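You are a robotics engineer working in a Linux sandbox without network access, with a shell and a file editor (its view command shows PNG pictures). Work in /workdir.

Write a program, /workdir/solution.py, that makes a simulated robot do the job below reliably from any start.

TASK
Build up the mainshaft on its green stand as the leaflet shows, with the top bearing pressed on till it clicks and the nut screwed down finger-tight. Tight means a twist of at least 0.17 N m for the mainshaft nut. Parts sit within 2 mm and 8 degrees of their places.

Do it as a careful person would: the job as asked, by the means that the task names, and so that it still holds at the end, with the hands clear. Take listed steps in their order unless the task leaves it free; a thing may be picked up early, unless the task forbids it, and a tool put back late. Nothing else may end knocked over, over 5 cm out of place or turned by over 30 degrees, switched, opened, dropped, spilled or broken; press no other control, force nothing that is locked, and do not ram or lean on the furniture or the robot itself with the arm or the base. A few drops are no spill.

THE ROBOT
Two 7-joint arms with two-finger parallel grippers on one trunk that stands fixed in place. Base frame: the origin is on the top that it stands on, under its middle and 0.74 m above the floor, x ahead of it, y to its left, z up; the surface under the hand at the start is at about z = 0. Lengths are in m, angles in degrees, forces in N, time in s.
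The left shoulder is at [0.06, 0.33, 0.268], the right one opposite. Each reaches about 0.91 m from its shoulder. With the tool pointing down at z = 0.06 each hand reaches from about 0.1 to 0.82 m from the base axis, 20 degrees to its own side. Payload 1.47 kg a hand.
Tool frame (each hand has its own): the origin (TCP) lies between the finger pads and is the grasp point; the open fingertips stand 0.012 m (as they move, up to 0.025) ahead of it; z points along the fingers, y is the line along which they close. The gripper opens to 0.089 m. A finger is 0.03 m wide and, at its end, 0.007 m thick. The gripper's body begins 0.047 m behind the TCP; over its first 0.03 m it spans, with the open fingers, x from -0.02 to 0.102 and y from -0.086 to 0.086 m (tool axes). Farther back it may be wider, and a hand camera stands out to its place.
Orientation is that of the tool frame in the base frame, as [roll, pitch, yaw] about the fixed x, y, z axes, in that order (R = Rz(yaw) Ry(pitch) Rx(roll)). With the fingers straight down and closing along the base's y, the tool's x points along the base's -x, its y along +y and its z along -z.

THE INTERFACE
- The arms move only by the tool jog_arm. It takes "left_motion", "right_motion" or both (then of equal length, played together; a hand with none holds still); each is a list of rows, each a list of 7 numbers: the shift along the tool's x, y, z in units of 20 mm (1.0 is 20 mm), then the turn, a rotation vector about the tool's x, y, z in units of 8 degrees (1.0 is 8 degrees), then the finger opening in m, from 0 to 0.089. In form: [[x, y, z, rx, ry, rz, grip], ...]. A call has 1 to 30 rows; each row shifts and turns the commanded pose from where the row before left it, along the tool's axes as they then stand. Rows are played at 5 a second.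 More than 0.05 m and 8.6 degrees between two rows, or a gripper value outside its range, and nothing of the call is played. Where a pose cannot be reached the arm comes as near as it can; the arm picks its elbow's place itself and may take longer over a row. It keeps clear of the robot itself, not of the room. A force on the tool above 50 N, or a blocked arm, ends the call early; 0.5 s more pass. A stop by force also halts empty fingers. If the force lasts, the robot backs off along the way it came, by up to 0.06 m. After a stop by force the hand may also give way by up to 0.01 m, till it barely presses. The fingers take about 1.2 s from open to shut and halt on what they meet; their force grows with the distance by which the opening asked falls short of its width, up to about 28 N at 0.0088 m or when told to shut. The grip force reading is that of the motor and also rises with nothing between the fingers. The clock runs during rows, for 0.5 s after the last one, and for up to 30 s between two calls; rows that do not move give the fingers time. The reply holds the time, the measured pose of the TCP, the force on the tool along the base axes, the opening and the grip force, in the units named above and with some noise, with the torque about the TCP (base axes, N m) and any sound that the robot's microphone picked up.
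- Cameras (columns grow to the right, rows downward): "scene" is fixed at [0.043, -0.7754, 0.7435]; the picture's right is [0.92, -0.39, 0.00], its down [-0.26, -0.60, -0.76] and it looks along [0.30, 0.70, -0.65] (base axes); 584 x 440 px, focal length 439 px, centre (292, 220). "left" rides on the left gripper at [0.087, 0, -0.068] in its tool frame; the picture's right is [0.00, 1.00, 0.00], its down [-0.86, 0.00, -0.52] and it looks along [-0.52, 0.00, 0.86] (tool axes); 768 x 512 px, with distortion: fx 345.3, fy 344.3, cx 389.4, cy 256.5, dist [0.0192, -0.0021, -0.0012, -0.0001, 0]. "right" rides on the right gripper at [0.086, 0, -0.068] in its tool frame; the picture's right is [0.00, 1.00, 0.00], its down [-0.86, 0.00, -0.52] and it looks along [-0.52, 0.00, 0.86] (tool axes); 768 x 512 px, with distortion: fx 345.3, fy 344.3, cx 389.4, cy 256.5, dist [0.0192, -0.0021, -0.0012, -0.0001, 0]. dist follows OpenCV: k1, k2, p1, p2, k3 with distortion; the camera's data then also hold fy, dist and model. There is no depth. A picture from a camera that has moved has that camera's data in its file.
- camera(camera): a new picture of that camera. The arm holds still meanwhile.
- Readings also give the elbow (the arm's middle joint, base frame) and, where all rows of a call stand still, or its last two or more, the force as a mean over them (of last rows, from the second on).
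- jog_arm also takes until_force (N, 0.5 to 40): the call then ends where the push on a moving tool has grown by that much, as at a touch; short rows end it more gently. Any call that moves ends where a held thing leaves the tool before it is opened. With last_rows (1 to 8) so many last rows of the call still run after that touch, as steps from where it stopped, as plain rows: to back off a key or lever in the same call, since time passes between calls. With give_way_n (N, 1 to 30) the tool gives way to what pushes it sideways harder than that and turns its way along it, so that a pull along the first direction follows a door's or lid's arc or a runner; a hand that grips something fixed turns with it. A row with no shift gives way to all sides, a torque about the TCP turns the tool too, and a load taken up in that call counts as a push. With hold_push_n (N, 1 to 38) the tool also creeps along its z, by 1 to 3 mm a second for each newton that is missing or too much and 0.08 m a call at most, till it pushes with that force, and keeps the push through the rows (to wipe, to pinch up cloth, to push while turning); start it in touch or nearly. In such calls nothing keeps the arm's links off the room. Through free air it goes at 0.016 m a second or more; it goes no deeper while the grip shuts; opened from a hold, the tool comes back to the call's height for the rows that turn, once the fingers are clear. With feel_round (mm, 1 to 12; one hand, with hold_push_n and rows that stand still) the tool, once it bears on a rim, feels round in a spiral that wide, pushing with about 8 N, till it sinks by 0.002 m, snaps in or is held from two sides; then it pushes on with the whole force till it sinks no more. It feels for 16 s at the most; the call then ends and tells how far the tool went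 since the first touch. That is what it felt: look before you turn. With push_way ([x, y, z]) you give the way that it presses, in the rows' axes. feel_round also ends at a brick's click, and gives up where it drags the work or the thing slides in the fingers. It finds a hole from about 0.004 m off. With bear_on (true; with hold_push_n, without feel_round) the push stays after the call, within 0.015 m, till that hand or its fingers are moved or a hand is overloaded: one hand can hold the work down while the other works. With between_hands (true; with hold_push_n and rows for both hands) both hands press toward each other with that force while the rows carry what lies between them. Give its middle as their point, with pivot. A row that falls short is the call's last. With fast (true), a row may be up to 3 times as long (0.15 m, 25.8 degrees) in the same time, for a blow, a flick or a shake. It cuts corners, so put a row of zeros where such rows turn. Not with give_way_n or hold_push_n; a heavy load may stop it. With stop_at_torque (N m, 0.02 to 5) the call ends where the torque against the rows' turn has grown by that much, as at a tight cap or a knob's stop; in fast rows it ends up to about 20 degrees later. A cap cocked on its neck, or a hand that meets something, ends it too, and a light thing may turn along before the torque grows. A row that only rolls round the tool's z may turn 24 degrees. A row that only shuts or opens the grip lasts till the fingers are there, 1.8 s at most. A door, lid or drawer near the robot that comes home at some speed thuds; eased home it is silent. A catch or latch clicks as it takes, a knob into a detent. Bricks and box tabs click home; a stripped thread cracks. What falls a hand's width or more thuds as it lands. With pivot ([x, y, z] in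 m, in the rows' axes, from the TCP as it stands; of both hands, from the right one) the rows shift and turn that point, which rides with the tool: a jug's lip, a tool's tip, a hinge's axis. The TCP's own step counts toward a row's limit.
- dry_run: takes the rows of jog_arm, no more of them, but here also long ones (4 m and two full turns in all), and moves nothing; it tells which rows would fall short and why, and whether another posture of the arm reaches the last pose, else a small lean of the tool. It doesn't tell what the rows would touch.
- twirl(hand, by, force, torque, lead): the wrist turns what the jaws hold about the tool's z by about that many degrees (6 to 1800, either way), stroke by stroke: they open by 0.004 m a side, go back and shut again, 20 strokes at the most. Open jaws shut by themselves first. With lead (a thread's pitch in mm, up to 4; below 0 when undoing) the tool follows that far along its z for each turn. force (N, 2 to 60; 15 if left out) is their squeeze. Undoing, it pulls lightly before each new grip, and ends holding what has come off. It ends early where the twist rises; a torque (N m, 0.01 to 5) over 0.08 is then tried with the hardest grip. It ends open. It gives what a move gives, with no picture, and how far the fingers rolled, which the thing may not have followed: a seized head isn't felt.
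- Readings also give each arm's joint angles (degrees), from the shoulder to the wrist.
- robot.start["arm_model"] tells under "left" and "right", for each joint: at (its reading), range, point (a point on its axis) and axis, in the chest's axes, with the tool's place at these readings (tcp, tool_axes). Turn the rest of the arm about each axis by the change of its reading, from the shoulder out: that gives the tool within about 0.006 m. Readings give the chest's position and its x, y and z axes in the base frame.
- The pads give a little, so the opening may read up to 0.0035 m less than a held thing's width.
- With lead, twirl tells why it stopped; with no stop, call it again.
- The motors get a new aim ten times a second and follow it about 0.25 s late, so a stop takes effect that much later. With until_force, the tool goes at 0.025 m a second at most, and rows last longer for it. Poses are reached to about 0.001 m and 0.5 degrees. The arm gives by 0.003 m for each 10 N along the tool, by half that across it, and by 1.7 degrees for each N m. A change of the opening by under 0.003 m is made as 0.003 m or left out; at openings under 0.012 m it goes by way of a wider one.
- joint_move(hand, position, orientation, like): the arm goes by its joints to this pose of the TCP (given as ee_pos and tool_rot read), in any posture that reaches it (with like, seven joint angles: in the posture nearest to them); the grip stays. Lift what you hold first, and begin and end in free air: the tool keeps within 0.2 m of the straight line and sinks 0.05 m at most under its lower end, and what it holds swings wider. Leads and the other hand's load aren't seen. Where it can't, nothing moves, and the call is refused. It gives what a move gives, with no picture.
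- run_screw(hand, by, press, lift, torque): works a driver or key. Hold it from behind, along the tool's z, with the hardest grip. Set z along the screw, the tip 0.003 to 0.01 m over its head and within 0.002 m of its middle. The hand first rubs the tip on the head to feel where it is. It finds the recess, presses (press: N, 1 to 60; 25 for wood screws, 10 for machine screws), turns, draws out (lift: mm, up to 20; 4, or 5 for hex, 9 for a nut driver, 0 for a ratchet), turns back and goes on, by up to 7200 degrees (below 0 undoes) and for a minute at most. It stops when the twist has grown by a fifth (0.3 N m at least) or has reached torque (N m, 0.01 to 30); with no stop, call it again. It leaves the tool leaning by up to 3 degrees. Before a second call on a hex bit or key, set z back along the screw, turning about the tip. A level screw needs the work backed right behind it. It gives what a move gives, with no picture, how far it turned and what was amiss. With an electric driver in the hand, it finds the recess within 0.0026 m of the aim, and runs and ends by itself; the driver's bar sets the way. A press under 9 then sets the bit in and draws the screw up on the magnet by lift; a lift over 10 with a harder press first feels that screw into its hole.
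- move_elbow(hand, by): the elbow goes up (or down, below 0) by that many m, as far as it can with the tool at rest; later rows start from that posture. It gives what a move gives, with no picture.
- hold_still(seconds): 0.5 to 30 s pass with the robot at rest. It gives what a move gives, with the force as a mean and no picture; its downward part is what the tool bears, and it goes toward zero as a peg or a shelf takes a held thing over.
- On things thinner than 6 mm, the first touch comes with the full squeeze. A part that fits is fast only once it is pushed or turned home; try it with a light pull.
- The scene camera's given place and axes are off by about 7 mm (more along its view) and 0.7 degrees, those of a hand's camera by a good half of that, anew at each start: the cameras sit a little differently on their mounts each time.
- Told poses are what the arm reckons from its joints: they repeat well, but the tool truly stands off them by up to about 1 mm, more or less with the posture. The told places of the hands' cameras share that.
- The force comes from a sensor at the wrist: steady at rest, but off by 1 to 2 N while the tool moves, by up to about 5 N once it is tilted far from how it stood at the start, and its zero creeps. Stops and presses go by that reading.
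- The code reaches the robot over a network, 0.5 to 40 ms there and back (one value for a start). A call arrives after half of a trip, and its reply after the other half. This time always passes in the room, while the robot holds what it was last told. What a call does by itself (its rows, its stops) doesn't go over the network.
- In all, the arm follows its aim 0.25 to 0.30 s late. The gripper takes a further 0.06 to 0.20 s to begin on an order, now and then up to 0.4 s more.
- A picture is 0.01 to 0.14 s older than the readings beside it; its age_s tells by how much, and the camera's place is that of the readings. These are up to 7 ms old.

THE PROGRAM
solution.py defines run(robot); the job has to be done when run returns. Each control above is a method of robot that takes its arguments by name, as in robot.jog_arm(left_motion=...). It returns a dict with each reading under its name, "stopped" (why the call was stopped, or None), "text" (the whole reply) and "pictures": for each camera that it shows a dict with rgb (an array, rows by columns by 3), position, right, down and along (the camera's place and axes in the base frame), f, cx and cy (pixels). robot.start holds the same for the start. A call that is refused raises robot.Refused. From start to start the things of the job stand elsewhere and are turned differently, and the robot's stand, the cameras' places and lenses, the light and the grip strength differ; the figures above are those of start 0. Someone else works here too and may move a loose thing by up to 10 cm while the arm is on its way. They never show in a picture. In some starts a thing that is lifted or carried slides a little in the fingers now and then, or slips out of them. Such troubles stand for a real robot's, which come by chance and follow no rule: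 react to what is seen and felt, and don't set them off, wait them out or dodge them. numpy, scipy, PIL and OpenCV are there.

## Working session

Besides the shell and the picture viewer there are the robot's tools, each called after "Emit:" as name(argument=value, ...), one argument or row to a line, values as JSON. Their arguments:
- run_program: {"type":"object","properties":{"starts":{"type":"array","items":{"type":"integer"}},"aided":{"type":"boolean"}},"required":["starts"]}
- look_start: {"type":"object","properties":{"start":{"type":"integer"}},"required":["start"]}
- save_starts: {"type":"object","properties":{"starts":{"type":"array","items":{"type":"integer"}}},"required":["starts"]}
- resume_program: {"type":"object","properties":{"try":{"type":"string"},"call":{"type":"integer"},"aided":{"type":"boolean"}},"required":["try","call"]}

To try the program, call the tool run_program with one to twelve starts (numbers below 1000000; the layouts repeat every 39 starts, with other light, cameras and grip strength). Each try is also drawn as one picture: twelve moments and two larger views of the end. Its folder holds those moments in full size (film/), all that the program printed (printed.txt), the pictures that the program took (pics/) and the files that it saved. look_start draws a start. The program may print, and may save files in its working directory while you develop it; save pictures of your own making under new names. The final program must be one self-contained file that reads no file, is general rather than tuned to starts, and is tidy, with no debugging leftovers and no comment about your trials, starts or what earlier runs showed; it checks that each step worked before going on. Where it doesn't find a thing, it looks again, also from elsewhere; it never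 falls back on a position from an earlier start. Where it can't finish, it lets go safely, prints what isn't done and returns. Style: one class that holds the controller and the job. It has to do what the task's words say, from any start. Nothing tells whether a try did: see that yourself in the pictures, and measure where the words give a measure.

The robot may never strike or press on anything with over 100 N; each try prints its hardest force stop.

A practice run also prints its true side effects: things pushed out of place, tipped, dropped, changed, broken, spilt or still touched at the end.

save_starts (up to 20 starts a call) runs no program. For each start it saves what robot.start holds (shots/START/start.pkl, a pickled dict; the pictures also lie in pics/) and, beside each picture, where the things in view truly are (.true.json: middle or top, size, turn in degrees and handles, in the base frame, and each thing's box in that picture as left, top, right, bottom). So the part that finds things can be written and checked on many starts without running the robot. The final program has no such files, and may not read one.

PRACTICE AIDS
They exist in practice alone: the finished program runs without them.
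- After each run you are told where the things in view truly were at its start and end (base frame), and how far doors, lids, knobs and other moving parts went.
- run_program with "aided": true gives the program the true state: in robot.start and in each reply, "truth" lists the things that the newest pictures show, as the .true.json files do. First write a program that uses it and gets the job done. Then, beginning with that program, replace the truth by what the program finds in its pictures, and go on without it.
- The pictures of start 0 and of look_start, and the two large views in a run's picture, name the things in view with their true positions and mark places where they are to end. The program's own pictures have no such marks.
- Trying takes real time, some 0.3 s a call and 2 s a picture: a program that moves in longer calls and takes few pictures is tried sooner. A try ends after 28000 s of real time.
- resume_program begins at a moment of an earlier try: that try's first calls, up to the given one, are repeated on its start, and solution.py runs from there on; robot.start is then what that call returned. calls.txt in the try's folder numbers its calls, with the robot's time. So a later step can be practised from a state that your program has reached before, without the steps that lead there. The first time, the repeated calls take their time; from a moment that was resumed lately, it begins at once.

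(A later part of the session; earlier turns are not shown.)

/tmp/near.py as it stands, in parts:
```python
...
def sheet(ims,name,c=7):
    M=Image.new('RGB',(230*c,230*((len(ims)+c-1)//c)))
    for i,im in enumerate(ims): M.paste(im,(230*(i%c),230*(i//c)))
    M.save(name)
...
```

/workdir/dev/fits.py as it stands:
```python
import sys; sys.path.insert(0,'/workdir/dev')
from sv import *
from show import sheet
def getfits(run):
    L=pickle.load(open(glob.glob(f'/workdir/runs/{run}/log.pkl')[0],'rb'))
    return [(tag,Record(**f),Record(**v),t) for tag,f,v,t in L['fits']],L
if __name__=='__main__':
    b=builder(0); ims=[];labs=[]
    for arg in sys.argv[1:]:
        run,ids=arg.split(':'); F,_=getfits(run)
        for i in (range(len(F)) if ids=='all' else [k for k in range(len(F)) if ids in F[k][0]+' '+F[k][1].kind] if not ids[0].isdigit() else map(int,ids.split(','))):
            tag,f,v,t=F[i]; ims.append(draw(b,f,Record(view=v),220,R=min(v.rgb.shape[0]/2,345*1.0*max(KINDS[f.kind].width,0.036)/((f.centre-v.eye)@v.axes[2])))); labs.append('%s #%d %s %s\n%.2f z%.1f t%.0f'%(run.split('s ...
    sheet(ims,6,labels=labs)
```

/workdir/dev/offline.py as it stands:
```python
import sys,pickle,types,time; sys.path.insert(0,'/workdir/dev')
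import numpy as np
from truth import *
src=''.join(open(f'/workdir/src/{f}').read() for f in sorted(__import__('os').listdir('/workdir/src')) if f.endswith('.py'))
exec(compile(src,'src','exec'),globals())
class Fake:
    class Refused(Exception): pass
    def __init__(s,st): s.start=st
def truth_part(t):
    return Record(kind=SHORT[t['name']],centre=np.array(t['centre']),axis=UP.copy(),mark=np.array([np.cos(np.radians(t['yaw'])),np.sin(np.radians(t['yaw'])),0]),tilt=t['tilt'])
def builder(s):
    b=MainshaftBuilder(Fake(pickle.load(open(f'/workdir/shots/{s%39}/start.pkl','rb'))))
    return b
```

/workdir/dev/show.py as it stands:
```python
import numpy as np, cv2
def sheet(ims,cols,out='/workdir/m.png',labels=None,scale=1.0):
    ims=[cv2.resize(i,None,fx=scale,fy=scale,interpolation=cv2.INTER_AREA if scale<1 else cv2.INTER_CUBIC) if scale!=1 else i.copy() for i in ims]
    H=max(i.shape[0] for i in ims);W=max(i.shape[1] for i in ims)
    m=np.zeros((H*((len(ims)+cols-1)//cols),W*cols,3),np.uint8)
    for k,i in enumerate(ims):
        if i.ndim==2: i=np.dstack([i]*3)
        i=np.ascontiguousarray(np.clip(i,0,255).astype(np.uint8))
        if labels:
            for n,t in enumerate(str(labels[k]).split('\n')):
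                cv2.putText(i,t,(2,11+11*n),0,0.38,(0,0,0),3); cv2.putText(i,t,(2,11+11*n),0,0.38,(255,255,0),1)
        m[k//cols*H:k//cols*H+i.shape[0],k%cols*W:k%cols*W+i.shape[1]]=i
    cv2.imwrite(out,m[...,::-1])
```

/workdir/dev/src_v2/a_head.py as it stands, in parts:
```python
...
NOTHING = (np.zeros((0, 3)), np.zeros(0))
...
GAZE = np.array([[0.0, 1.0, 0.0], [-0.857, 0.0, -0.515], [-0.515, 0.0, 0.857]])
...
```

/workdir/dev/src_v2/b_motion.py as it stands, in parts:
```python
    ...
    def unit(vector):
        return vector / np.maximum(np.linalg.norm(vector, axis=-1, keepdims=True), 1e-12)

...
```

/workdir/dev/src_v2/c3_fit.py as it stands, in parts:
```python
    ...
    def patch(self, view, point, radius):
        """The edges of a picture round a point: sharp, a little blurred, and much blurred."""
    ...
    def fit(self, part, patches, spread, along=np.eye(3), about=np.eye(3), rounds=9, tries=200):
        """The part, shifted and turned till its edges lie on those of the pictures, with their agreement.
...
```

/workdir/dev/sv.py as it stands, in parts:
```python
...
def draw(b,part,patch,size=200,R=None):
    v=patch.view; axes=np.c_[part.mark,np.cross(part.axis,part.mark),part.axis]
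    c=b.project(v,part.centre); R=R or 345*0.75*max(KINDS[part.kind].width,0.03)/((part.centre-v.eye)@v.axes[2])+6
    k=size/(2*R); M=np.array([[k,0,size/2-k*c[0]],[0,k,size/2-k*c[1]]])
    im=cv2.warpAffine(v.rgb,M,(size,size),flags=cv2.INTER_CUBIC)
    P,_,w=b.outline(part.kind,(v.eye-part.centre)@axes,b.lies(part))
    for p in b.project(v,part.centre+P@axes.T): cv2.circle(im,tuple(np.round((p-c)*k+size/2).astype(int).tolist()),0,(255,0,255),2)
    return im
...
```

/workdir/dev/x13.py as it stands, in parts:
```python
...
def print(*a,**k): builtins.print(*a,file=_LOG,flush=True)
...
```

View /workdir/m.png

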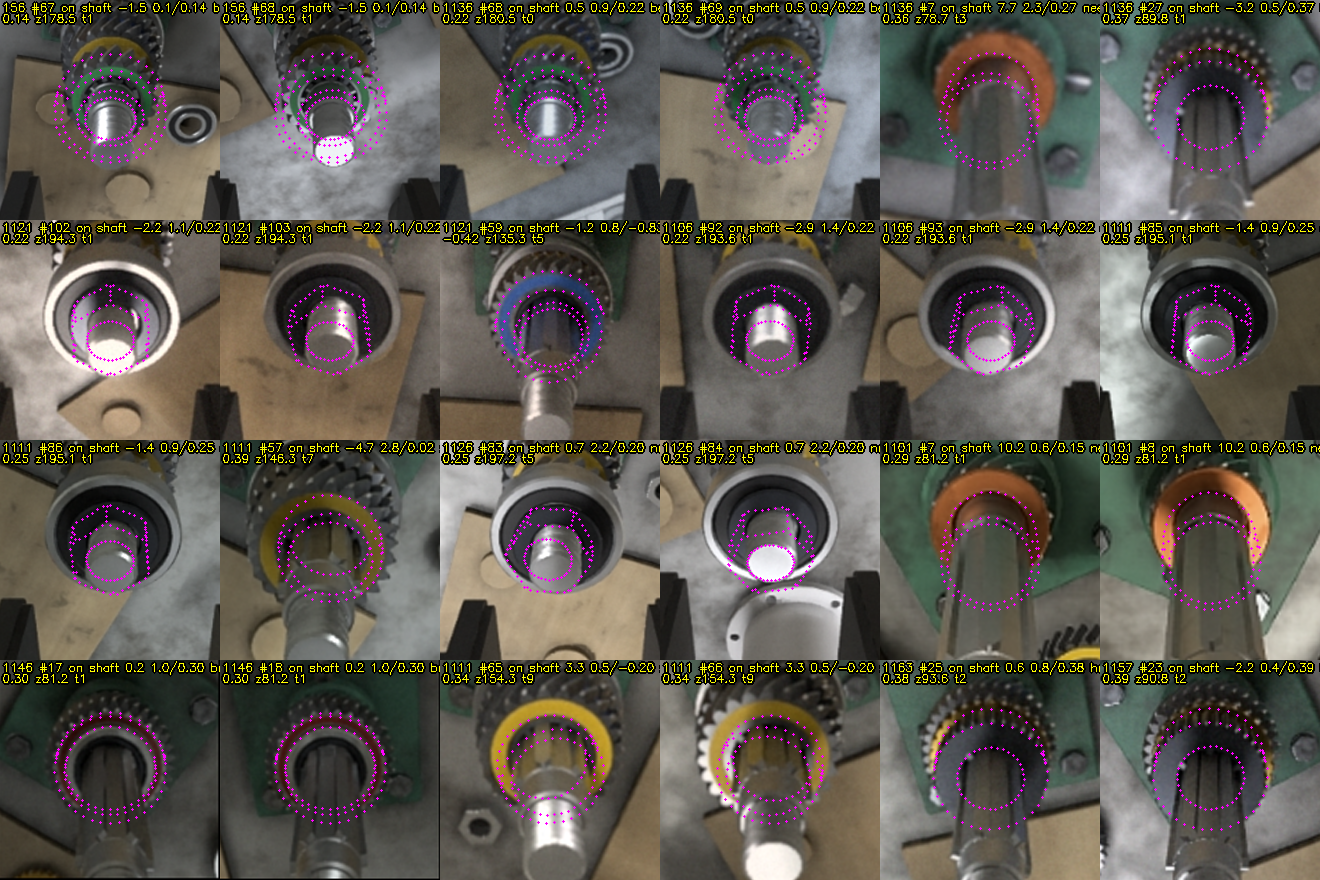

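```bash
cd /workdir; grep -E "held|take off|put down|Mishap|closed" runs/060_start1330/log.txt | sed -n '/shift/,$p' | grep -nE "shift|take off|held \[" | head -40; for s in 1319 1321 1333; do echo == $s; grep -E -A1 "held (FAR )?shift" runs/060_start$s/log.txt | grep -v '^--' | paste - - | cut -c1-190; done
```

```text
1:  #33 held shift [280.1 -99.1 261.3] tilt 0 score 0.81
2:     held [-0.8  0.  22.3] -> [-0.8 -0.  22.5] pitch -0.1 -> -0.6
3:take off right [-0.8 -0.  -0.7] -0.73 0.94 [ 74. -16.   2. 134. -38.  91. -49.]
5:  #36 held FAR shift [ 288.4 -114.9  272.3] tilt 1 score 0.50
6:     held [ 9.4 -0.  16.6] -> [-9.5 -0.  22.3] pitch 48.3 -> 47.7
7:  #37 held shift [ 279.8 -100.2  260.9] tilt 0 score 0.49
8:     held [-9.5 -0.  22.3] -> [-9.6 -0.  23. ] pitch 47.7 -> 47.9
9:take off right [-0.7 -0.1 -0.7] -0.91 1.99 [ 89. -45.   1. 166. -67.  77. -61.]
11:  #40 held FAR shift [ 282.5 -105.3  259.7] tilt 5 score 0.35
12:     held [ 8.5 -0.  16. ] -> [ 6.5 -0.  22.1] pitch 46.6 -> 51.3
13:  #41 held shift [279.7 -99.7 262.8] tilt 1 score 0.34
14:     held [ 6.5 -0.  22.1] -> [ 6.5 -0.  21.6] pitch 51.3 -> 53.0
15:  #42 held shift [279.4 -99.7 261.6] tilt 0 score 0.33
16:     held [ 6.5 -0.  21.6] -> [ 7.2 -0.  21.6] pitch 53.0 -> 52.8
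17:  #43 held FAR shift [278.  -96.1 262.5] tilt 2 score 0.38
18:     held [ 7.2 -0.  21.6] -> [ 9.3  0.  18.8] pitch 52.8 -> 54.6
19:take off right [-0.7  0.  -0.7] -0.73 1.0 [ 75. -16.   2. 134. -38.  91. -49.]
21:  #46 held shift [279.5 -99.6 263.1] tilt 1 score 0.34
22:     held [ 8.  -0.  16.1] -> [ 8.  -0.  15.4] pitch 47.4 -> 46.6
23:take off right [-0.7 -0.  -0.7] -0.91 1.27 [ 13.   2.  -1. 124.  40. 107.  35.]
25:  #49 held shift [279.7 -99.8 261.8] tilt 1 score 0.28
26:Mishap: the shift sleeve does not sit well in the fingers.
29:  #52 held shift [ 279.7 -100.2  262.6] tilt 0 score 0.83
30:     held [ 0.2 -0.  21.8] -> [ 0.6 -0.  21.4] pitch 0.1 -> -0.3
31:take off right [-0.7 -0.  -0.7] -0.73 1.05 [ 46.  11.  -0. 101.   1. 115.   1.]
33:  #55 held FAR shift [ 266.  -112.1  273.5] tilt 1 score 0.56
34:     held [ 8.3 -0.  15.8] -> [-12.8  -0.   21.3] pitch 47.0 -> 46.4
35:  #56 held shift [280.7 -99.9 261.8] tilt 1 score 0.52
36:     held [-12.8  -0.   21.3] -> [-12.7   0.   21.7] pitch 46.4 -> 46.1
37:take off right [-0.8 -0.1 -0.7] -0.86 1.29 [ 83. -19.   2. 143. -51.  90. -49.]
41:     held [-0.2 -0.  18.7] -> [ 0.5 -0.  17.7] pitch 0.1 -> 0.5
42:take off right [-0.8  0.  -0.6] -0.91 1.08 [  4. -17.  -1. 144.  54.  94.  45.]
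45:     held [14.4 -0.  20.9] -> [27.4  0.  19.3] pitch 50.8 -> 53.6
47:     held [27.4  0.  19.3] -> [33.1 -0.  20.1] pitch 53.6 -> 56.3
49:     held [33.1 -0.  20.1] -> [37.5 -0.  20.8] pitch 56.3 -> 58.9
51:     held [37.5 -0.  20.8] -> [41.3 -0.  22.7] pitch 58.9 -> 61.2
53:     held [41.3 -0.  22.7] -> [44.9 -0.  24.4] pitch 61.2 -> 63.3
63:     held [10.7  0.  22.6] -> [10.9 -0.  21.7] pitch 24.7 -> 25.0
64:take off right [-0.8 -0.  -0.7] -0.73 0.88 [ 29.   3.  -0. 112.  22. 107.  27.]
67:     held [14.   0.  22.9] -> [13.8  0.  22.7] pitch 48.2 -> 49.2
== 1319
  #44 held shift [279.4  -0.8 261.8] tilt 0 score 0.84	     held [ 0.  -0.  21.6] -> [ 0.1  0.  21.4] pitch 0.2 -> -0.1
  #47 held shift [278.9   0.2 261.3] tilt 2 score 0.34	     held [ 8.3  0.  16. ] -> [ 7.9  0.  17.8] pitch 48.1 -> 49.8
  #50 held shift [279.4  -1.1 261.9] tilt 0 score 0.49	     held [ 7.6  0.  16. ] -> [ 7.7  0.  16.3] pitch 41.1 -> 40.9
  #53 held FAR shift [276.2   5.9 262. ] tilt 0 score 0.33	     held [ 9.3  0.  15.9] -> [ 5.9  0.  19.4] pitch 47.5 -> 47.4
  #56 held FAR shift [270.    7.9 273.1] tilt 2 score 0.45	     held [ 7.2 -0.  15.5] -> [-9.1  0.  17.4] pitch 47.4 -> 46.5
  #57 held shift [279.2  -0.5 261.5] tilt 1 score 0.49	     held [-9.1  0.  17.4] -> [-9.1  0.  17.4] pitch 46.5 -> 47.0
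  #58 held shift [279.7  -0.6 261.6] tilt 0 score 0.49	     held [-9.1  0.  17.4] -> [-8.9  0.  17.6] pitch 47.0 -> 47.4
  #59 held shift [279.9  -1.  262.3] tilt 1 score 0.44	     held [-8.9  0.  17.6] -> [-9.3  0.  17.5] pitch 47.4 -> 48.4
  #63 held shift [279.4   2.2 262.7] tilt 0 score 0.77	     held [-0.2  0.  22. ] -> [-0.4  0.  22. ] pitch -0.0 -> -0.3
  #66 held shift [280.2  -1.6 262.7] tilt 3 score 0.37	     held [ 9.7 -0.  15.8] -> [ 8.5  0.  15.7] pitch 47.8 -> 44.6
  #69 held shift [279.1   3.2 261.9] tilt 2 score 0.39	     held [ 8.2  0.  15.9] -> [ 8.  -0.  15.5] pitch 42.6 -> 41.0
== 1321
  #34 held shift [ 278.6 -399.8  262. ] tilt 0 score 0.78	     held [ 0.5  0.  21.9] -> [ 0.2  0.  21.6] pitch 0.1 -> -0.2
  #37 held shift [ 276.8 -398.6  262. ] tilt 3 score 0.31	     held [ 7.5  0.  16.9] -> [ 5.9 -0.  18.8] pitch 50.0 -> 52.6
  #38 held shift [ 278.1 -398.5  262. ] tilt 1 score 0.36	     held [ 6.   0.3 18.6] -> [ 5.5  0.  19.9] pitch 52.6 -> 53.8
  #39 held FAR shift [ 261.7 -392.   270.8] tilt 5 score 0.44	     held [ 6.   0.9 19.2] -> [-12.    0.   28.5] pitch 53.8 -> 49.0
  #40 held shift [ 278.5 -399.1  262.2] tilt 1 score 0.47	     held [-12.    0.   28.5] -> [-11.8   0.   29. ] pitch 49.0 -> 49.1
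  #44 held shift [ 277.9 -398.7  262.6] tilt 0 score 0.86	     held [ 0.2 -0.  22.8] -> [-0.  -0.  22.6] pitch -0.0 -> -0.4
  #47 held FAR shift [ 264.3 -394.4  269.5] tilt 2 score 0.39	     held [ 7.4 -0.  15.4] -> [-7.9  0.  22.4] pitch 50.1 -> 51.5
  #48 held shift [ 279.8 -400.   261.9] tilt 1 score 0.31	     held [-7.9  0.  22.4] -> [-8.   0.  22.1] pitch 51.5 -> 52.5
  #49 held shift [ 278.3 -400.3  260.9] tilt 2 score 0.31	     held [-8.   0.  22.1] -> [-6.9  0.  23. ] pitch 52.5 -> 54.9
  #50 held shift [ 278.3 -399.4  260.2] tilt 3 score 0.29	Mishap: the shift sleeve does not sit well in the fingers.
  #53 held shift [ 278.1 -399.5  261.8] tilt 0 score 0.86	     held [-0.3 -0.  21.9] -> [-0.5 -0.  21.8] pitch 0.0 -> -0.3
  #56 held shift [ 279.  -399.   263.4] tilt 2 score 0.58	     held [ 7.6  0.  16.2] -> [ 6.6 -0.  15.6] pitch 39.8 -> 37.9
  #59 held shift [ 279.8 -399.5  260.6] tilt 5 score 0.38	     held [ 8.9  0.  16.6] -> [10.1  0.  17.8] pitch 51.9 -> 56.9
  #62 held shift [ 278.9 -399.3  261.4] tilt 1 score 0.38	     held [ 9.3  0.  15.9] -> [ 9.7  0.  17.1] pitch 59.4 -> 58.5
  #65 held FAR shift [ 261.8 -392.9  273.3] tilt 0 score 0.40	     held [ 8.4  0.  15.8] -> [-12.7   0.   22. ] pitch 47.0 -> 47.1
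  #66 held shift [ 280.1 -399.6  261.6] tilt 2 score 0.40	     held [-12.7   0.   22. ] -> [-12.4  -0.   22.2] pitch 47.1 -> 46.0
  #69 held shift [ 279.2 -400.   260.4] tilt 4 score 0.42	     held [ 9.7  0.  15.6] -> [11.5  0.  16.7] pitch 62.7 -> 62.8
  #72 held shift [ 279.2 -399.   261. ] tilt 3 score 0.35	     held [ 9.2  0.  16.9] -> [10.   0.  17.8] pitch 52.2 -> 55.3
  #75 held shift [ 279.  -398.9  259.8] tilt 4 score 0.35	     held [ 7.3  0.  15.8] -> [ 8.5  0.  17.7] pitch 50.2 -> 54.7
== 1333
  #46 held shift [230.3 -50.7 262.2] tilt 0 score 0.75	     held [ 3.7  0.  22. ] -> [ 3.8 -0.  21.9] pitch 7.9 -> 7.7
  #49 held FAR shift [226.4 -57.  264.8] tilt 5 score 0.41	     held [ 8.6 -0.  16.5] -> [ 1.9 -0.  20. ] pitch 47.7 -> 42.5
  #50 held shift [230.3 -50.1 262.1] tilt 0 score 0.39	     held [ 1.9 -0.  20. ] -> [ 2.1  0.  19.9] pitch 42.5 -> 42.7
  #53 held shift [230.6 -50.6 263.8] tilt 3 score 0.39	     held [ 6.9 -0.  15.7] -> [ 5.8  0.  14.1] pitch 46.9 -> 43.8
  #56 held shift [230.6 -50.6 259.5] tilt 3 score 0.47	     held [ 8.6 -0.  15.2] -> [10.7 -0.  16.9] pitch 48.4 -> 45.4
  #59 held FAR shift [229.6 -52.3 263.7] tilt 7 score 0.51	     held [ 7.9  0.  16.7] -> [ 5.6 -0.  17.4] pitch 48.7 -> 42.2
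  #60 held shift [230.6 -50.4 262.1] tilt 3 score 0.60	     held [ 5.6 -0.  17.4] -> [ 5.4  0.  17.5] pitch 42.2 -> 43.0
  #63 held shift [230.  -51.3 262.1] tilt 2 score 0.44	     held [ 8.2 -0.  16. ] -> [ 8.   0.  15.7] pitch 48.3 -> 47.0
  #66 held FAR shift [219.8 -68.  270.8] tilt 1 score 0.50	     held [ 8. -0. 16.] -> [-12.3  -0.   25.6] pitch 49.4 -> 50.8
  #67 held FAR shift [229.7 -50.  261.3] tilt 0 score 0.48	     held [-12.3  -0.   25.6] -> [-11.8  -0.   25.5] pitch 50.8 -> 51.1
  #68 held FAR shift [236.7 -40.8 256.5] tilt 27 score 0.47	     held [-11.8  -0.   25.5] -> [ 0.1  0.  19.9] pitch 51.1 -> 24.4
  #69 held FAR shift [235.1 -43.  262.6] tilt 6 score 0.72	     held [ 0.1  0.  19.9] -> [ 7.7  0.  15.8] pitch 24.4 -> 18.4
  #70 held shift [230.4 -51.4 262.3] tilt 0 score 0.74	     held [ 7.7  0.  15.8] -> [ 7.5  0.  15.6] pitch 18.4 -> 18.1
  #73 held FAR shift [223.2 -64.9 272.6] tilt 1 score 0.40	     held [ 7.4 -0.  16.1] -> [-10.8   0.   21.7] pitch 49.8 -> 48.8
  #74 held shift [231.  -50.9 262.2] tilt 1 score 0.44	     held [-10.8   0.   21.7] -> [-11.1   0.   21.8] pitch 48.8 -> 48.1
  #75 held FAR shift [234.8 -42.5 251.2] tilt 5 score 0.48	     held [-11.1   0.   21.8] -> [ 3.  -0.  22.3] pitch 48.1 -> 43.2
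  #76 held FAR shift [233.6 -45.3 263.3] tilt 1 score 0.54	     held [ 3.  -0.  22.3] -> [ 7.1  0.  16.9] pitch 43.2 -> 44.1
  #77 held shift [230.5 -50.9 261.4] tilt 1 score 0.56	     held [ 7.1  0.  16.9] -> [ 7.2  0.  17. ] pitch 44.1 -> 43.5
```

```bash
cd /workdir; python dev/fits.py "060_start1330:held shift" "060_start1330:FAR shift" "060_start1321:FAR shift" "060_start1319:FAR shift" "060_start1333:FAR shift"
```

```text
(no output)
```

View /workdir/m.png

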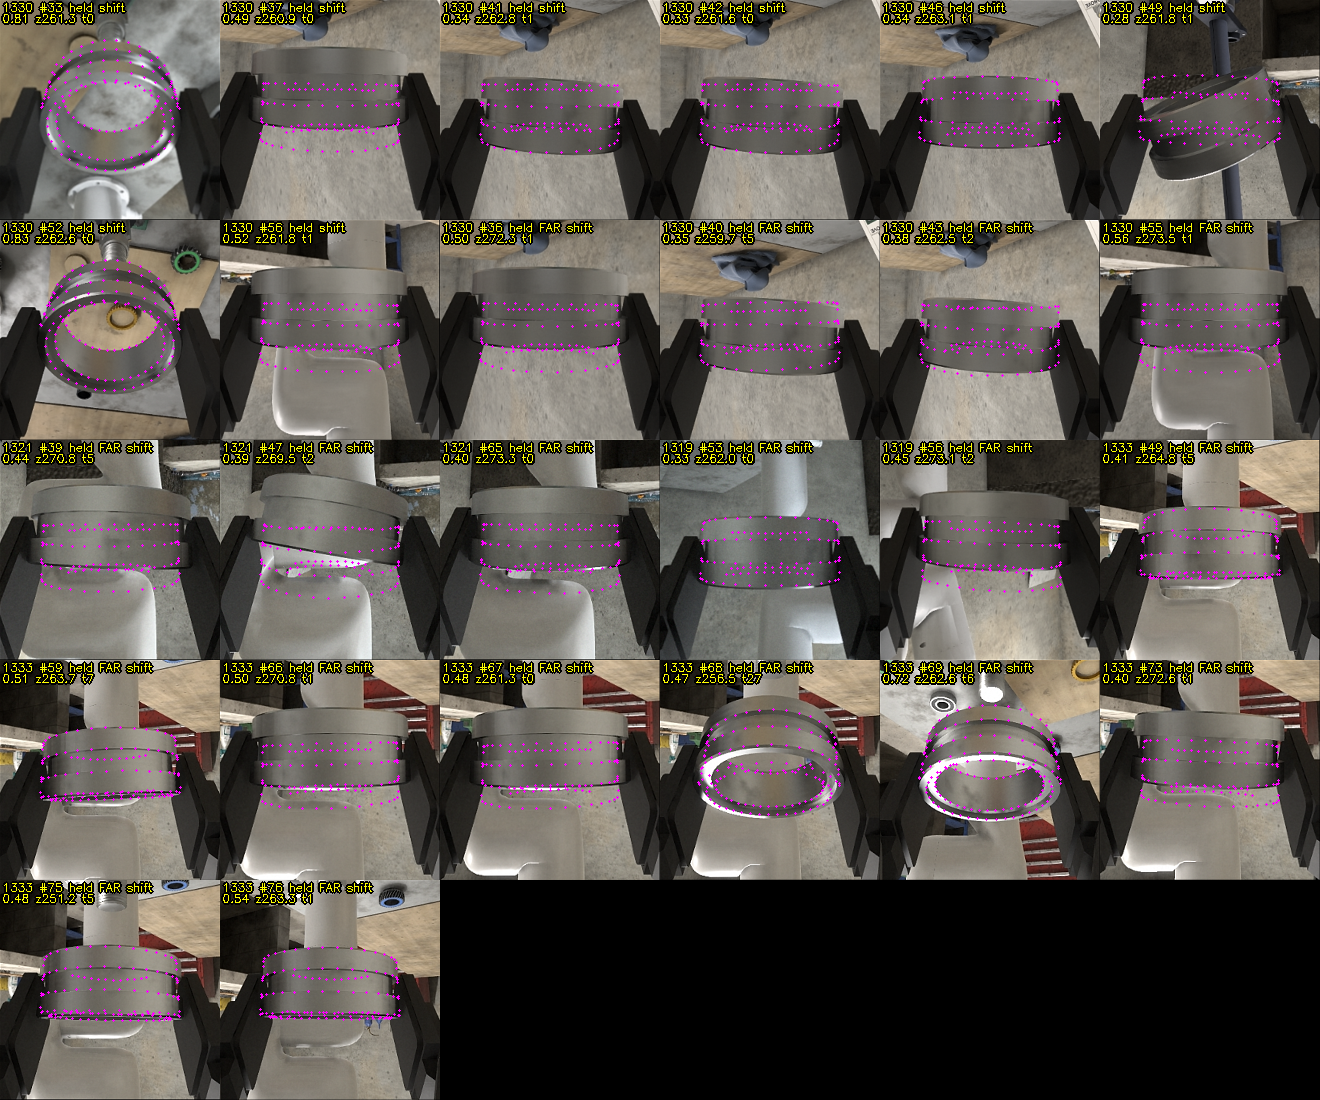

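```bash
cd /workdir; cat dev/sv.py | head -40; cat src/c3_fit.py; grep -h -A1 "held FAR" runs/0[45]*/log.txt | grep -v '^--' | paste - - | awk '{$1="";print}' | cut -c1-170 | head -70
```

```text
import glob
from offline import *
def load(s,run=None):
    f=sorted(glob.glob(f'/workdir/runs/{run or "*"}_start{s}/survey.pkl'))[-1]
    d=pickle.load(open(f,'rb'))
    b=builder(s); b.stand=d['stand']; b.views=d['views']
    T={}
    for v in b.views:
        for t in v.truth or []: T[(t['name'],tuple(np.round(t['centre'],3)))]=t
    for t in things(s): T[(t['name'],tuple(np.round(t['centre'],3)))]=t
    b.truth=list(T.values())
    return b
import os
def calibrated(s,run=None):
    f=sorted(glob.glob(f'/workdir/runs/{run or "*"}_start{s}/survey.pkl'))[-1].replace('survey.pkl','mounts.pkl')
    b=load(s,run)
    if not os.path.exists(f):
        for h in HANDS:
            V=sorted([v for v in b.views if v.hand==h],key=lambda v:v.tag!='circle'); n=sum(v.tag=='circle' for v in V)
            if V: b.calibrate(h,V,n if '017_' not in f else 0)
        pickle.dump({h:b.arms[h].mount for h in HANDS},open(f,'wb'))
    for h,m in pickle.load(open(f,'rb')).items(): b.arms[h].mount=m
    for h in HANDS:
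        V=[v for v in b.views if v.hand==h]
        if V: b.arms[h].grey=b.bench_grey(V)
    for v in b.views: v.eye,v.axes=b.mounted(v,b.arms[v.hand].mount)
    return b
def draw(b,part,patch,size=200,R=None):
    v=patch.view; axes=np.c_[part.mark,np.cross(part.axis,part.mark),part.axis]
    c=b.project(v,part.centre); R=R or 345*0.75*max(KINDS[part.kind].width,0.03)/((part.centre-v.eye)@v.axes[2])+6
    k=size/(2*R); M=np.array([[k,0,size/2-k*c[0]],[0,k,size/2-k*c[1]]])
    im=cv2.warpAffine(v.rgb,M,(size,size),flags=cv2.INTER_CUBIC)
    P,_,w=b.outline(part.kind,(v.eye-part.centre)@axes,b.lies(part))
    for p in b.project(v,part.centre+P@axes.T): cv2.circle(im,tuple(np.round((p-c)*k+size/2).astype(int).tolist()),0,(255,0,255),2)
    return im
def closeups(b,f):
    out=[]
    for e in pickle.load(open(f,'rb')):
        shot=e['pic']
        v=Record(hand=e['hand'],rgb=np.asarray(shot['rgb']),told=(np.array(shot["position"]), np.array([shot["right"], shot["down"], shot["along"]])),focal=np.array([shot["f"], shot["fy"]]), centre=np.array([shot["cx"], shot["cy"]]),dist=np.array(shot["dist"]),blockers=(np.zeros((0,3)),np.zeros(0)),e=e)

    # --------------------------------------------------------- fitting part shapes

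    @staticmethod
    def edge_field(rgb, blur=0.6, faint=0.018):
        """Where an image has edges, and their direction as the cosine and sine of twice the angle."""
        smooth = cv2.GaussianBlur(rgb.astype(np.float32), (0, 0), blur)
        grey = smooth.mean(axis=2)
        dx, dy = (cv2.Scharr(1.8 * smooth - 0.8 * grey[..., None], -1, x, 1 - x, scale=1 / 32) for x in (1, 0))
        xx, yy, xy = ((a * b).mean(axis=2) for a, b in ((dx, dx), (dy, dy), (dx, dy)))
        strongest = cv2.dilate(xx + yy, np.ones((2 * round(blur) + 1,) * 2))
        least = (faint * (grey + 10)) ** 2 / (blur + 0.4) + 2 * np.percentile((xx + yy)[::2, ::2], 35)
        return (np.dstack([xx - yy, 2 * xy]) / (strongest + least)[..., None]).astype(np.float32)

    def patch(self, view, point, radius):
        """The edges of a picture round a point: sharp, a little blurred, and much blurred."""
        scale = view.focal[0] / max((point - view.eye) @ view.axes[2], 0.04)
        middle, size = self.project(view, point), np.array(view.rgb.shape[1::-1])
        low = np.clip(middle - 1.4 * radius * scale, 0, size - 8).astype(int)
        high = np.clip(middle + 1.4 * radius * scale, low + 8, size).astype(int)
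        rgb = view.rgb[low[1]:high[1], low[0]:high[0]]
        sharp, smooth = self.edge_field(rgb), self.edge_field(rgb, 0.4 + 0.0007 * scale)
        return Record(view=view, corner=low, scale=scale,
                      fields=(1.5 * cv2.GaussianBlur(sharp, (0, 0), 0.5), 1.15 * smooth,
                              0.5 * smooth + cv2.GaussianBlur(smooth, (0, 0), 0.001 * scale)))

    @staticmethod
    def outline(kind, eye, lying):
        """Points, directions and weights of the edges that show from the eye, from the part's middle."""
        rings, circles = (np.array(table, float) for table in SHAPES[kind])
        if lying:
            circles = np.array([(radius, height, 1) for radius in rings[0, :2] for height in rings[0, 2:]])
        eye = eye * 1000 + (0, 0, rings[:, 3].max() / 2)
        around = np.tile(np.radians(np.arange(5, 360, 10)), len(circles))
        radius, height, weight = circles.repeat(36, axis=0).T
        facing = np.where((kind == "nut") & (radius > 10), (around // (np.pi / 3) + 0.5) * np.pi / 3, around)
        radius = radius / np.cos(around - facing)
        points = np.c_[radius * np.cos(around), radius * np.sin(around), height]
        ways = np.c_[-np.sin(facing), np.cos(facing), 0 * facing]
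        _, wall, bottom, top = rings[0]
        aside = np.hypot(*eye[:2])
        sides = np.arctan2(eye[1], eye[0]) + np.arccos(min(wall / aside, 1)) * np.array([-1, 1])
        if kind == "nut":
            sides, wall = np.radians(np.arange(0, 360, 60)), wall / np.cos(np.pi / 6)
        lines = [(wall * np.cos(side), wall * np.sin(side), z)
                 for side in sides for z in np.linspace(bottom, top, 9)[1::2]]
        points, ways = np.vstack([points, lines]), np.vstack([ways, np.tile(UP, (len(lines), 1))])
        facing = abs(eye[2]) / np.linalg.norm(eye)
        weight = np.r_[weight * min(0.2 + 2.5 * facing, 1),
                       np.full(len(lines), (top - bottom) / 10 * np.sqrt(1 - facing ** 2))]
        rays = (eye - points) / np.linalg.norm(eye - points, axis=1, keepdims=True)
        ahead = points[:, None] + rays[:, None] * np.array([-1.5, 1, 2, 3, 5, 7, 10, 13, 17, 21, 25, 30])[:, None]
        out, up = np.hypot(ahead[..., :1], ahead[..., 1:2]), ahead[..., 2:]
        solid = ((out > rings[:, 0] + 0.2) & (out < rings[:, 1] - 0.2)
                 & (up > rings[:, 2]) & (up < rings[:, 3])).any(axis=2)
        free, weight = ~solid[:, 1:].any(axis=1), weight * np.where(solid[:, 0] & (kind in BLACK), 0.4, 1)
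        return (points[free] - (0, 0, rings[:, 3].max() / 2)) / 1000, ways[free], weight[free]

    @staticmethod
    def axes_of(part):
        return np.c_[part.mark, np.cross(part.axis, part.mark), part.axis]

    def agreement(self, part, patches, steps, level):
        """How well the pictures' edges follow the part's after each small shift and turn of the part.

        Also gives the quadratic form that tells how far a step moves the edges.
        """
        axes = self.axes_of(part)
        total, weights, form = np.zeros(len(steps)), 0.0, np.zeros((6, 6))
        for patch in patches:
            view = patch.view
            points, ways, weight = self.outline(part.kind, (view.eye - part.centre) @ axes, self.lies(part))
            arms, ways = points @ axes.T, ways @ axes.T
            shown = self.shows(view, part.centre + arms)
            arms, ways, weight = arms[shown], ways[shown], weight[shown]
            pixels = self.project(view, part.centre + arms + 1e-4 * np.eye(4, 3, -1)[:, None])
            slope = (pixels[1:] - pixels[0]).transpose(1, 2, 0) / 1e-4
            x, y = self.unit(np.einsum("nij,nj->ni", slope, ways)).T
            slope = np.concatenate([slope, np.cross(arms[:, None], slope)], axis=2)
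            moved = (steps @ slope.reshape(-1, 6).T).reshape(len(steps), -1, 2) + (pixels[0] - patch.corner)
            wanted = weight[:, None] * np.c_[y * y - x * x, -2 * x * y]
            total += self.sample(patch.fields[level], moved).reshape(len(steps), -1) @ wanted.ravel()
            across = (slope[:, 0] * y[:, None] - slope[:, 1] * x[:, None]) / patch.scale
            form, weights = form + across.T @ (across * weight[:, None]), weights + weight.sum()
        return total / max(weights, 25), form / max(weights, 25)

    def fit(self, part, patches, spread, along=np.eye(3), about=np.eye(3), rounds=9, tries=200):
        """The part, shifted and turned till its edges lie on those of the pictures, with their agreement.

        The spread tells how far off it may be along three axes (m) and about three axes (radians).
        """
        part = Record(**vars(part))
        basis = block_diag(along.T, about.T) * np.array(spread)[:, None]
        gone, steps = np.zeros(6), self.random.standard_normal((3 * tries, 6))
        for size in 0.0007 * 0.7 ** np.arange(rounds):
            level = 2 if size > 0.0004 else int(size > 0.0002 or part.kind == "hub")
            steps[0] = 0
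            scores, form = self.agreement(part, patches, steps @ basis, level)
            order = np.argsort(0.004 * ((gone + steps) ** 2).sum(axis=1) - scores)
            step, part.score = steps[order[0]], scores[order[0]]
            gone, turn = gone + step, Rotation.from_rotvec((step @ basis)[3:]).as_matrix()
            part.centre, part.axis, part.mark = part.centre + (step @ basis)[:3], turn @ part.axis, turn @ part.mark
            scatter = np.linalg.cholesky(np.linalg.inv(3 * np.eye(6) + basis @ form @ basis.T / size ** 2))
            parents = steps[order[self.random.exponential(tries / 40, tries).astype(int) % tries]]
            steps = parents - step + self.random.standard_normal((tries, 6)) @ scatter.T * 0.7
        return part

    def best_patches(self, views, point, radius, most):
        """Patches of the pictures that show the place round a point best."""
        ring = point + radius * 0.6 * np.array([(0, 0, 0), (1, 0, 0), (0, 1, 0), (-1, 0, 0), (0, -1, 0)])
        worth = np.array([self.shows(view, ring).mean() ** 3 * self.unit(view.eye - point)[2] ** 2
                          / np.linalg.norm(view.eye - point) for view in views])
        return [self.patch(views[i], point, radius) for i in np.argsort(-worth)[:most] if worth[i] > 0.3 * worth.max()]
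 held FAR needle [279.5 102. 260.8] tilt 3 score 0.72 held [ 8.2 0. 19.8] -> [ 7. -0. 22.] pitch 43.7 -> 46.3
 held FAR red [228.8 -50.7 260.5] tilt 0 score 0.65 held [ 0. 0. 16.5] -> [-0.9 0. 17.8] pitch -0.1 -> -0.1
 held FAR red [278.1 49.8 256.5] tilt 1 score 0.72 held [-0.1 0. 16.6] -> [-1.9 0. 22.1] pitch -0.1 -> -1.2
 held FAR red [ 274.7 -103.8 258.3] tilt 2 score 0.62 held [10. 0. 15.8] -> [ 8.4 -0. 22.5] pitch 43.5 -> 41.4
 held FAR hub [278.9 -97.6 256.8] tilt 20 score 0.51 held [-5. 0. 21.5] -> [-10.5 0. 25.1] pitch -15.1 -> 4.6
 held FAR blue [ 278.2 -103.8 266.1] tilt 9 score 0.48 held [ 9.7 0. 17.9] -> [ 4.4 -0. 17.6] pitch 48.2 -> 39.0
 held FAR red [279.5 0.5 262. ] tilt 1 score 0.74 held [-0.2 0. 16.5] -> [-0.5 -0. 17.1] pitch 0.1 -> 0.6
 held FAR spacer [280.1 -0.2 263.1] tilt 0 score 0.69 held [-0.2 0. 21.5] -> [-0.1 -0. 20.5] pitch 0.1 -> 0.3
 held FAR blue [277.4 92.8 263.9] tilt 8 score 0.45 held [ 9.5 0. 15.9] -> [14. 0. 7.9] pitch 46.4 -> 39.0
 held FAR spacer [278.4 53.3 259.9] tilt 2 score 0.56 held [ 5.4 -0. 22.4] -> [ 2.2 -0. 25.5] pitch 15.0 -> 16.9
 held FAR shift [273.9 106.3 277. ] tilt 8 score 0.28 Mishap: the shift sleeve does not sit well in the fingers.
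 held FAR shift [279.7 102.8 252.9] tilt 13 score 0.29 Mishap: the shift sleeve does not sit well in the fingers.
 held FAR brass [278.5 98.1 262. ] tilt 1 score 0.57 held [13.7 0. 21.4] -> [15.1 0. 19.9] pitch 45.0 -> 45.5
 held FAR hub [224.1 -41.4 273.6] tilt 1 score 0.68 held [-2.3 0.4 21.8] -> [-18.6 0. 21.8] pitch 43.8 -> 44.3
 held FAR red [276.9 0.2 268.5] tilt 1 score 0.63 held [-0.5 0. 16.4] -> [-1.2 0. 9.4] pitch 0.0 -> 1.5
 held FAR spacer [273.9 59. 257. ] tilt 2 score 0.69 held [ 6.7 -0. 23.3] -> [-0.6 -0. 31.8] pitch 25.1 -> 22.7
 held FAR red [281.6 -99.8 261.8] tilt 1 score 0.68 held [ 0.5 0. 17.1] -> [ 1.5 -0. 17.4] pitch -0.0 -> 0.8
 held FAR red [278.8 -1.5 261.8] tilt 0 score 0.64 held [-0.1 0. 16.5] -> [ 0.2 0. 16.6] pitch 0.2 -> 0.3
 held FAR shift [283.3 53.6 263.5] tilt 6 score 0.33 held [10.1 -1.6 19.4] -> [ 5. -0. 23.1] pitch 45.8 -> 51.5
 held FAR red [280.8 0.5 261.8] tilt 1 score 0.70 held [ 0.4 0. 17.1] -> [ 0.2 -0. 17.5] pitch -0.0 -> 0.3
 held FAR nut [267.5 -3.8 242.1] tilt 14 score 0.69 held [ 4.1 2.9 27. ] -> [ 6. 0. 50.3] pitch 37.8 -> 51.5
 held FAR nut [290.7 11.4 276.5] tilt 10 score 0.67 held [ 6. 0. 50.3] -> [ 4.5 -0. 29.3] pitch 51.5 -> 42.0
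 held FAR spacer [ 278.1 -193.5 258.9] tilt 3 score 0.55 held [ 4.9 0. 21.1] -> [-0.2 -0. 25.1] pitch 14.9 -> 11.8
 held FAR blue [280.2 99.7 256.7] tilt 0 score 1.05 held [-0.6 0. 24. ] -> [ 1.2 0. 29.1] pitch -0.0 -> -0.1
```

```bash
cd /workdir; cat > /tmp/far.py <<'E'
import sys,re; sys.path.insert(0,'/workdir/dev')
from fits import *
b=builder(0); ims=[];labs=[]
for f in sorted(glob.glob('/workdir/runs/0[456]*/log.txt')):
    run=f.split('/')[-2]; L=open(f).read().split('\n'); F=None
    for i,l in enumerate(L):
        m=re.match(r'\s+#(\d+) held FAR',l)
        n=m and re.match(r'\s+held \[(.*)\] -> \[(.*)\] pitch (\S+) -> (\S+)',L[i+1])
        if not n: continue
        if F is None:
            try: F,_=getfits(run)
            except Exception: break
        tag,ft,v,t=F[int(m[1])]
        a,c=(np.array(n[k].split(),float)/1000 for k in (1,2)); p0=np.radians(float(n[3]))
        if np.linalg.norm(a-c)<0.0045: continue
        axes=v.told[1].T@GAZE if hasattr(v,'told') else v.axes.T@GAZE
        ax=axes@np.array([-np.sin(p0),0,-np.cos(p0)])
        part=Record(kind=ft.kind,centre=ft.centre+axes@(a-c),axis=ax,mark=b.unit(ft.mark-ax*(ax@ft.mark)))
        v.blockers=NOTHING
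        try: P=[b.patch(v,part.centre,0.045)]
        except Exception as e: print(e); continue
        fits=[b.fit(part,P,(s,0.0004,s,0.008,le,0.02),axes,axes) for s,le in ((0.001,0.03),(0.003,0.1),(0.006,0.2),(0.006,0.2),(0.008,0.4))]
        print(run,m[1],ft.kind,'facing %.2f'%abs(b.unit(v.eye-part.centre)@ax),'orig %.2f %.0fmm |'%(ft.score,np.linalg.norm(a-c)*1000),'  '.join('%.2f/%.0f'%(x.score,1000*np.linalg.norm(x.centre-part.centre)) for x in fits))
        if '060_' not in run or ft.kind!='shift':
            for x,k in ((fits[0],'near'),(ft,'far')):
                x=Record(**vars(x)); ims.append(draw(b,x,Record(view=v),165,R=v.rgb.shape[0]/2*0.7)); labs.append('%s #%s %s\n%s %.2f'%(run.split('start')[-1],m[1],ft.kind,k,x.score))
sheet(ims,8,labels=labs)
E
python /tmp/far.py
```

```text
040_start166 12 red facing 0.69 orig 0.72 6mm | 0.59/3  0.72/5  0.72/5  0.72/5  0.71/6
040_start169 15 red facing 0.10 orig 0.62 7mm | 0.47/3  0.59/8  0.59/7  0.59/8  0.53/19
040_start169 33 hub facing 0.86 orig 0.51 7mm | 0.26/3  0.32/4  0.50/6  0.50/6  0.50/6
040_start172 48 blue facing 0.01 orig 0.48 5mm | 0.39/0  0.41/3  0.35/5  0.41/3  0.47/5
051_start1106 47 blue facing 0.01 orig 0.45 9mm | 0.48/4  0.45/9  0.45/9  0.45/9  0.44/9
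052_start1111 26 hub facing 0.04 orig 0.68 16mm | 0.20/2  0.63/6  0.63/6  0.70/16  0.69/16
052_start1131 16 red facing 0.66 orig 0.63 7mm | 0.36/2  0.63/7  0.62/7  0.63/7  0.63/7
052_start1141 67 spacer facing 0.41 orig 0.69 11mm | 0.65/2  0.69/5  0.69/11  0.69/11  0.69/11
053_start1141 37 shift facing 0.07 orig 0.33 7mm | 0.29/2  0.32/4  0.30/6  0.25/9  0.24/9
055_start1131 85 nut facing 0.16 orig 0.69 24mm | 0.48/1  0.48/5  0.47/7  0.47/7  0.44/8
055_start1131 86 nut facing 0.04 orig 0.67 21mm | 0.49/1  0.30/1  0.30/15  0.30/13  0.52/17
055_start1153 52 spacer facing 0.56 orig 0.55 6mm | 0.49/2  0.55/6  0.55/7  0.53/11  0.52/12
055_start1160 47 blue facing 0.75 orig 1.05 5mm | 1.00/5  1.05/5  1.05/5  1.05/5  1.05/5
060_start1319 53 shift facing 0.01 orig 0.33 5mm | 0.29/2  0.33/5  0.32/5  0.29/5  0.24/14
060_start1319 56 shift facing 0.01 orig 0.45 16mm | 0.32/1  0.31/1  0.32/19  0.41/18  0.44/19
060_start1319 83 brass facing 0.02 orig 0.50 14mm | 0.59/1  0.33/5  0.50/14  0.51/14  0.19/7
060_start1321 39 shift facing 0.12 orig 0.44 20mm | 0.37/3  0.25/3  0.38/0  0.42/13  0.37/4
060_start1321 47 shift facing 0.07 orig 0.39 17mm | 0.17/1  0.23/4  0.30/15  0.27/18  0.29/17
060_start1321 65 shift facing 0.00 orig 0.40 22mm | 0.30/1  0.33/3  0.39/18  0.36/22  0.32/22
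060_start1321 86 brass facing 0.05 orig 0.53 11mm | 0.51/2  0.53/5  0.54/11  0.54/11  0.29/17
060_start1330 36 shift facing 0.02 orig 0.50 20mm | 0.30/2  0.29/6  0.29/6  0.29/6  0.27/6
060_start1330 40 shift facing 0.00 orig 0.35 6mm | 0.22/2  0.36/7  0.34/21  0.34/22  0.37/8
060_start1330 55 shift facing 0.00 orig 0.56 22mm | 0.31/2  0.32/4  0.51/18  0.33/4  0.21/15
060_start1330 66 brass facing 0.00 orig 0.51 13mm | 0.38/2  0.20/3  0.28/16  0.30/15  0.41/3
060_start1330 67 brass facing 0.04 orig 0.58 6mm | 0.22/2  0.58/6  0.32/6  0.58/5  0.32/5
060_start1333 28 brass facing 0.04 orig 0.45 6mm | 0.49/3  0.43/5  0.51/5  0.42/6  0.42/6
060_start1333 49 shift facing 0.05 orig 0.41 8mm | 0.33/1  0.39/4  0.42/7  0.42/7  0.45/21
060_start1333 66 shift facing 0.01 orig 0.50 22mm | 0.42/1  0.37/4  0.48/22  0.40/4  0.41/22
060_start1333 68 shift facing 0.08 orig 0.47 13mm | 0.29/3  0.37/4  0.30/10  0.35/11  0.47/14
060_start1333 69 shift facing 0.41 orig 0.72 9mm | 0.41/1  0.76/9  0.76/9  0.76/9  0.76/9
060_start1333 73 shift facing 0.00 orig 0.40 19mm | 0.32/4  0.35/8  0.44/10  0.20/7  0.21/11
060_start1333 75 shift facing 0.05 orig 0.48 14mm | 0.33/2  0.51/7  0.44/8  0.52/8  0.52/8
060_start1333 76 shift facing 0.12 orig 0.54 7mm | 0.51/1  0.50/1  0.47/1  0.56/7  0.56/7
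```

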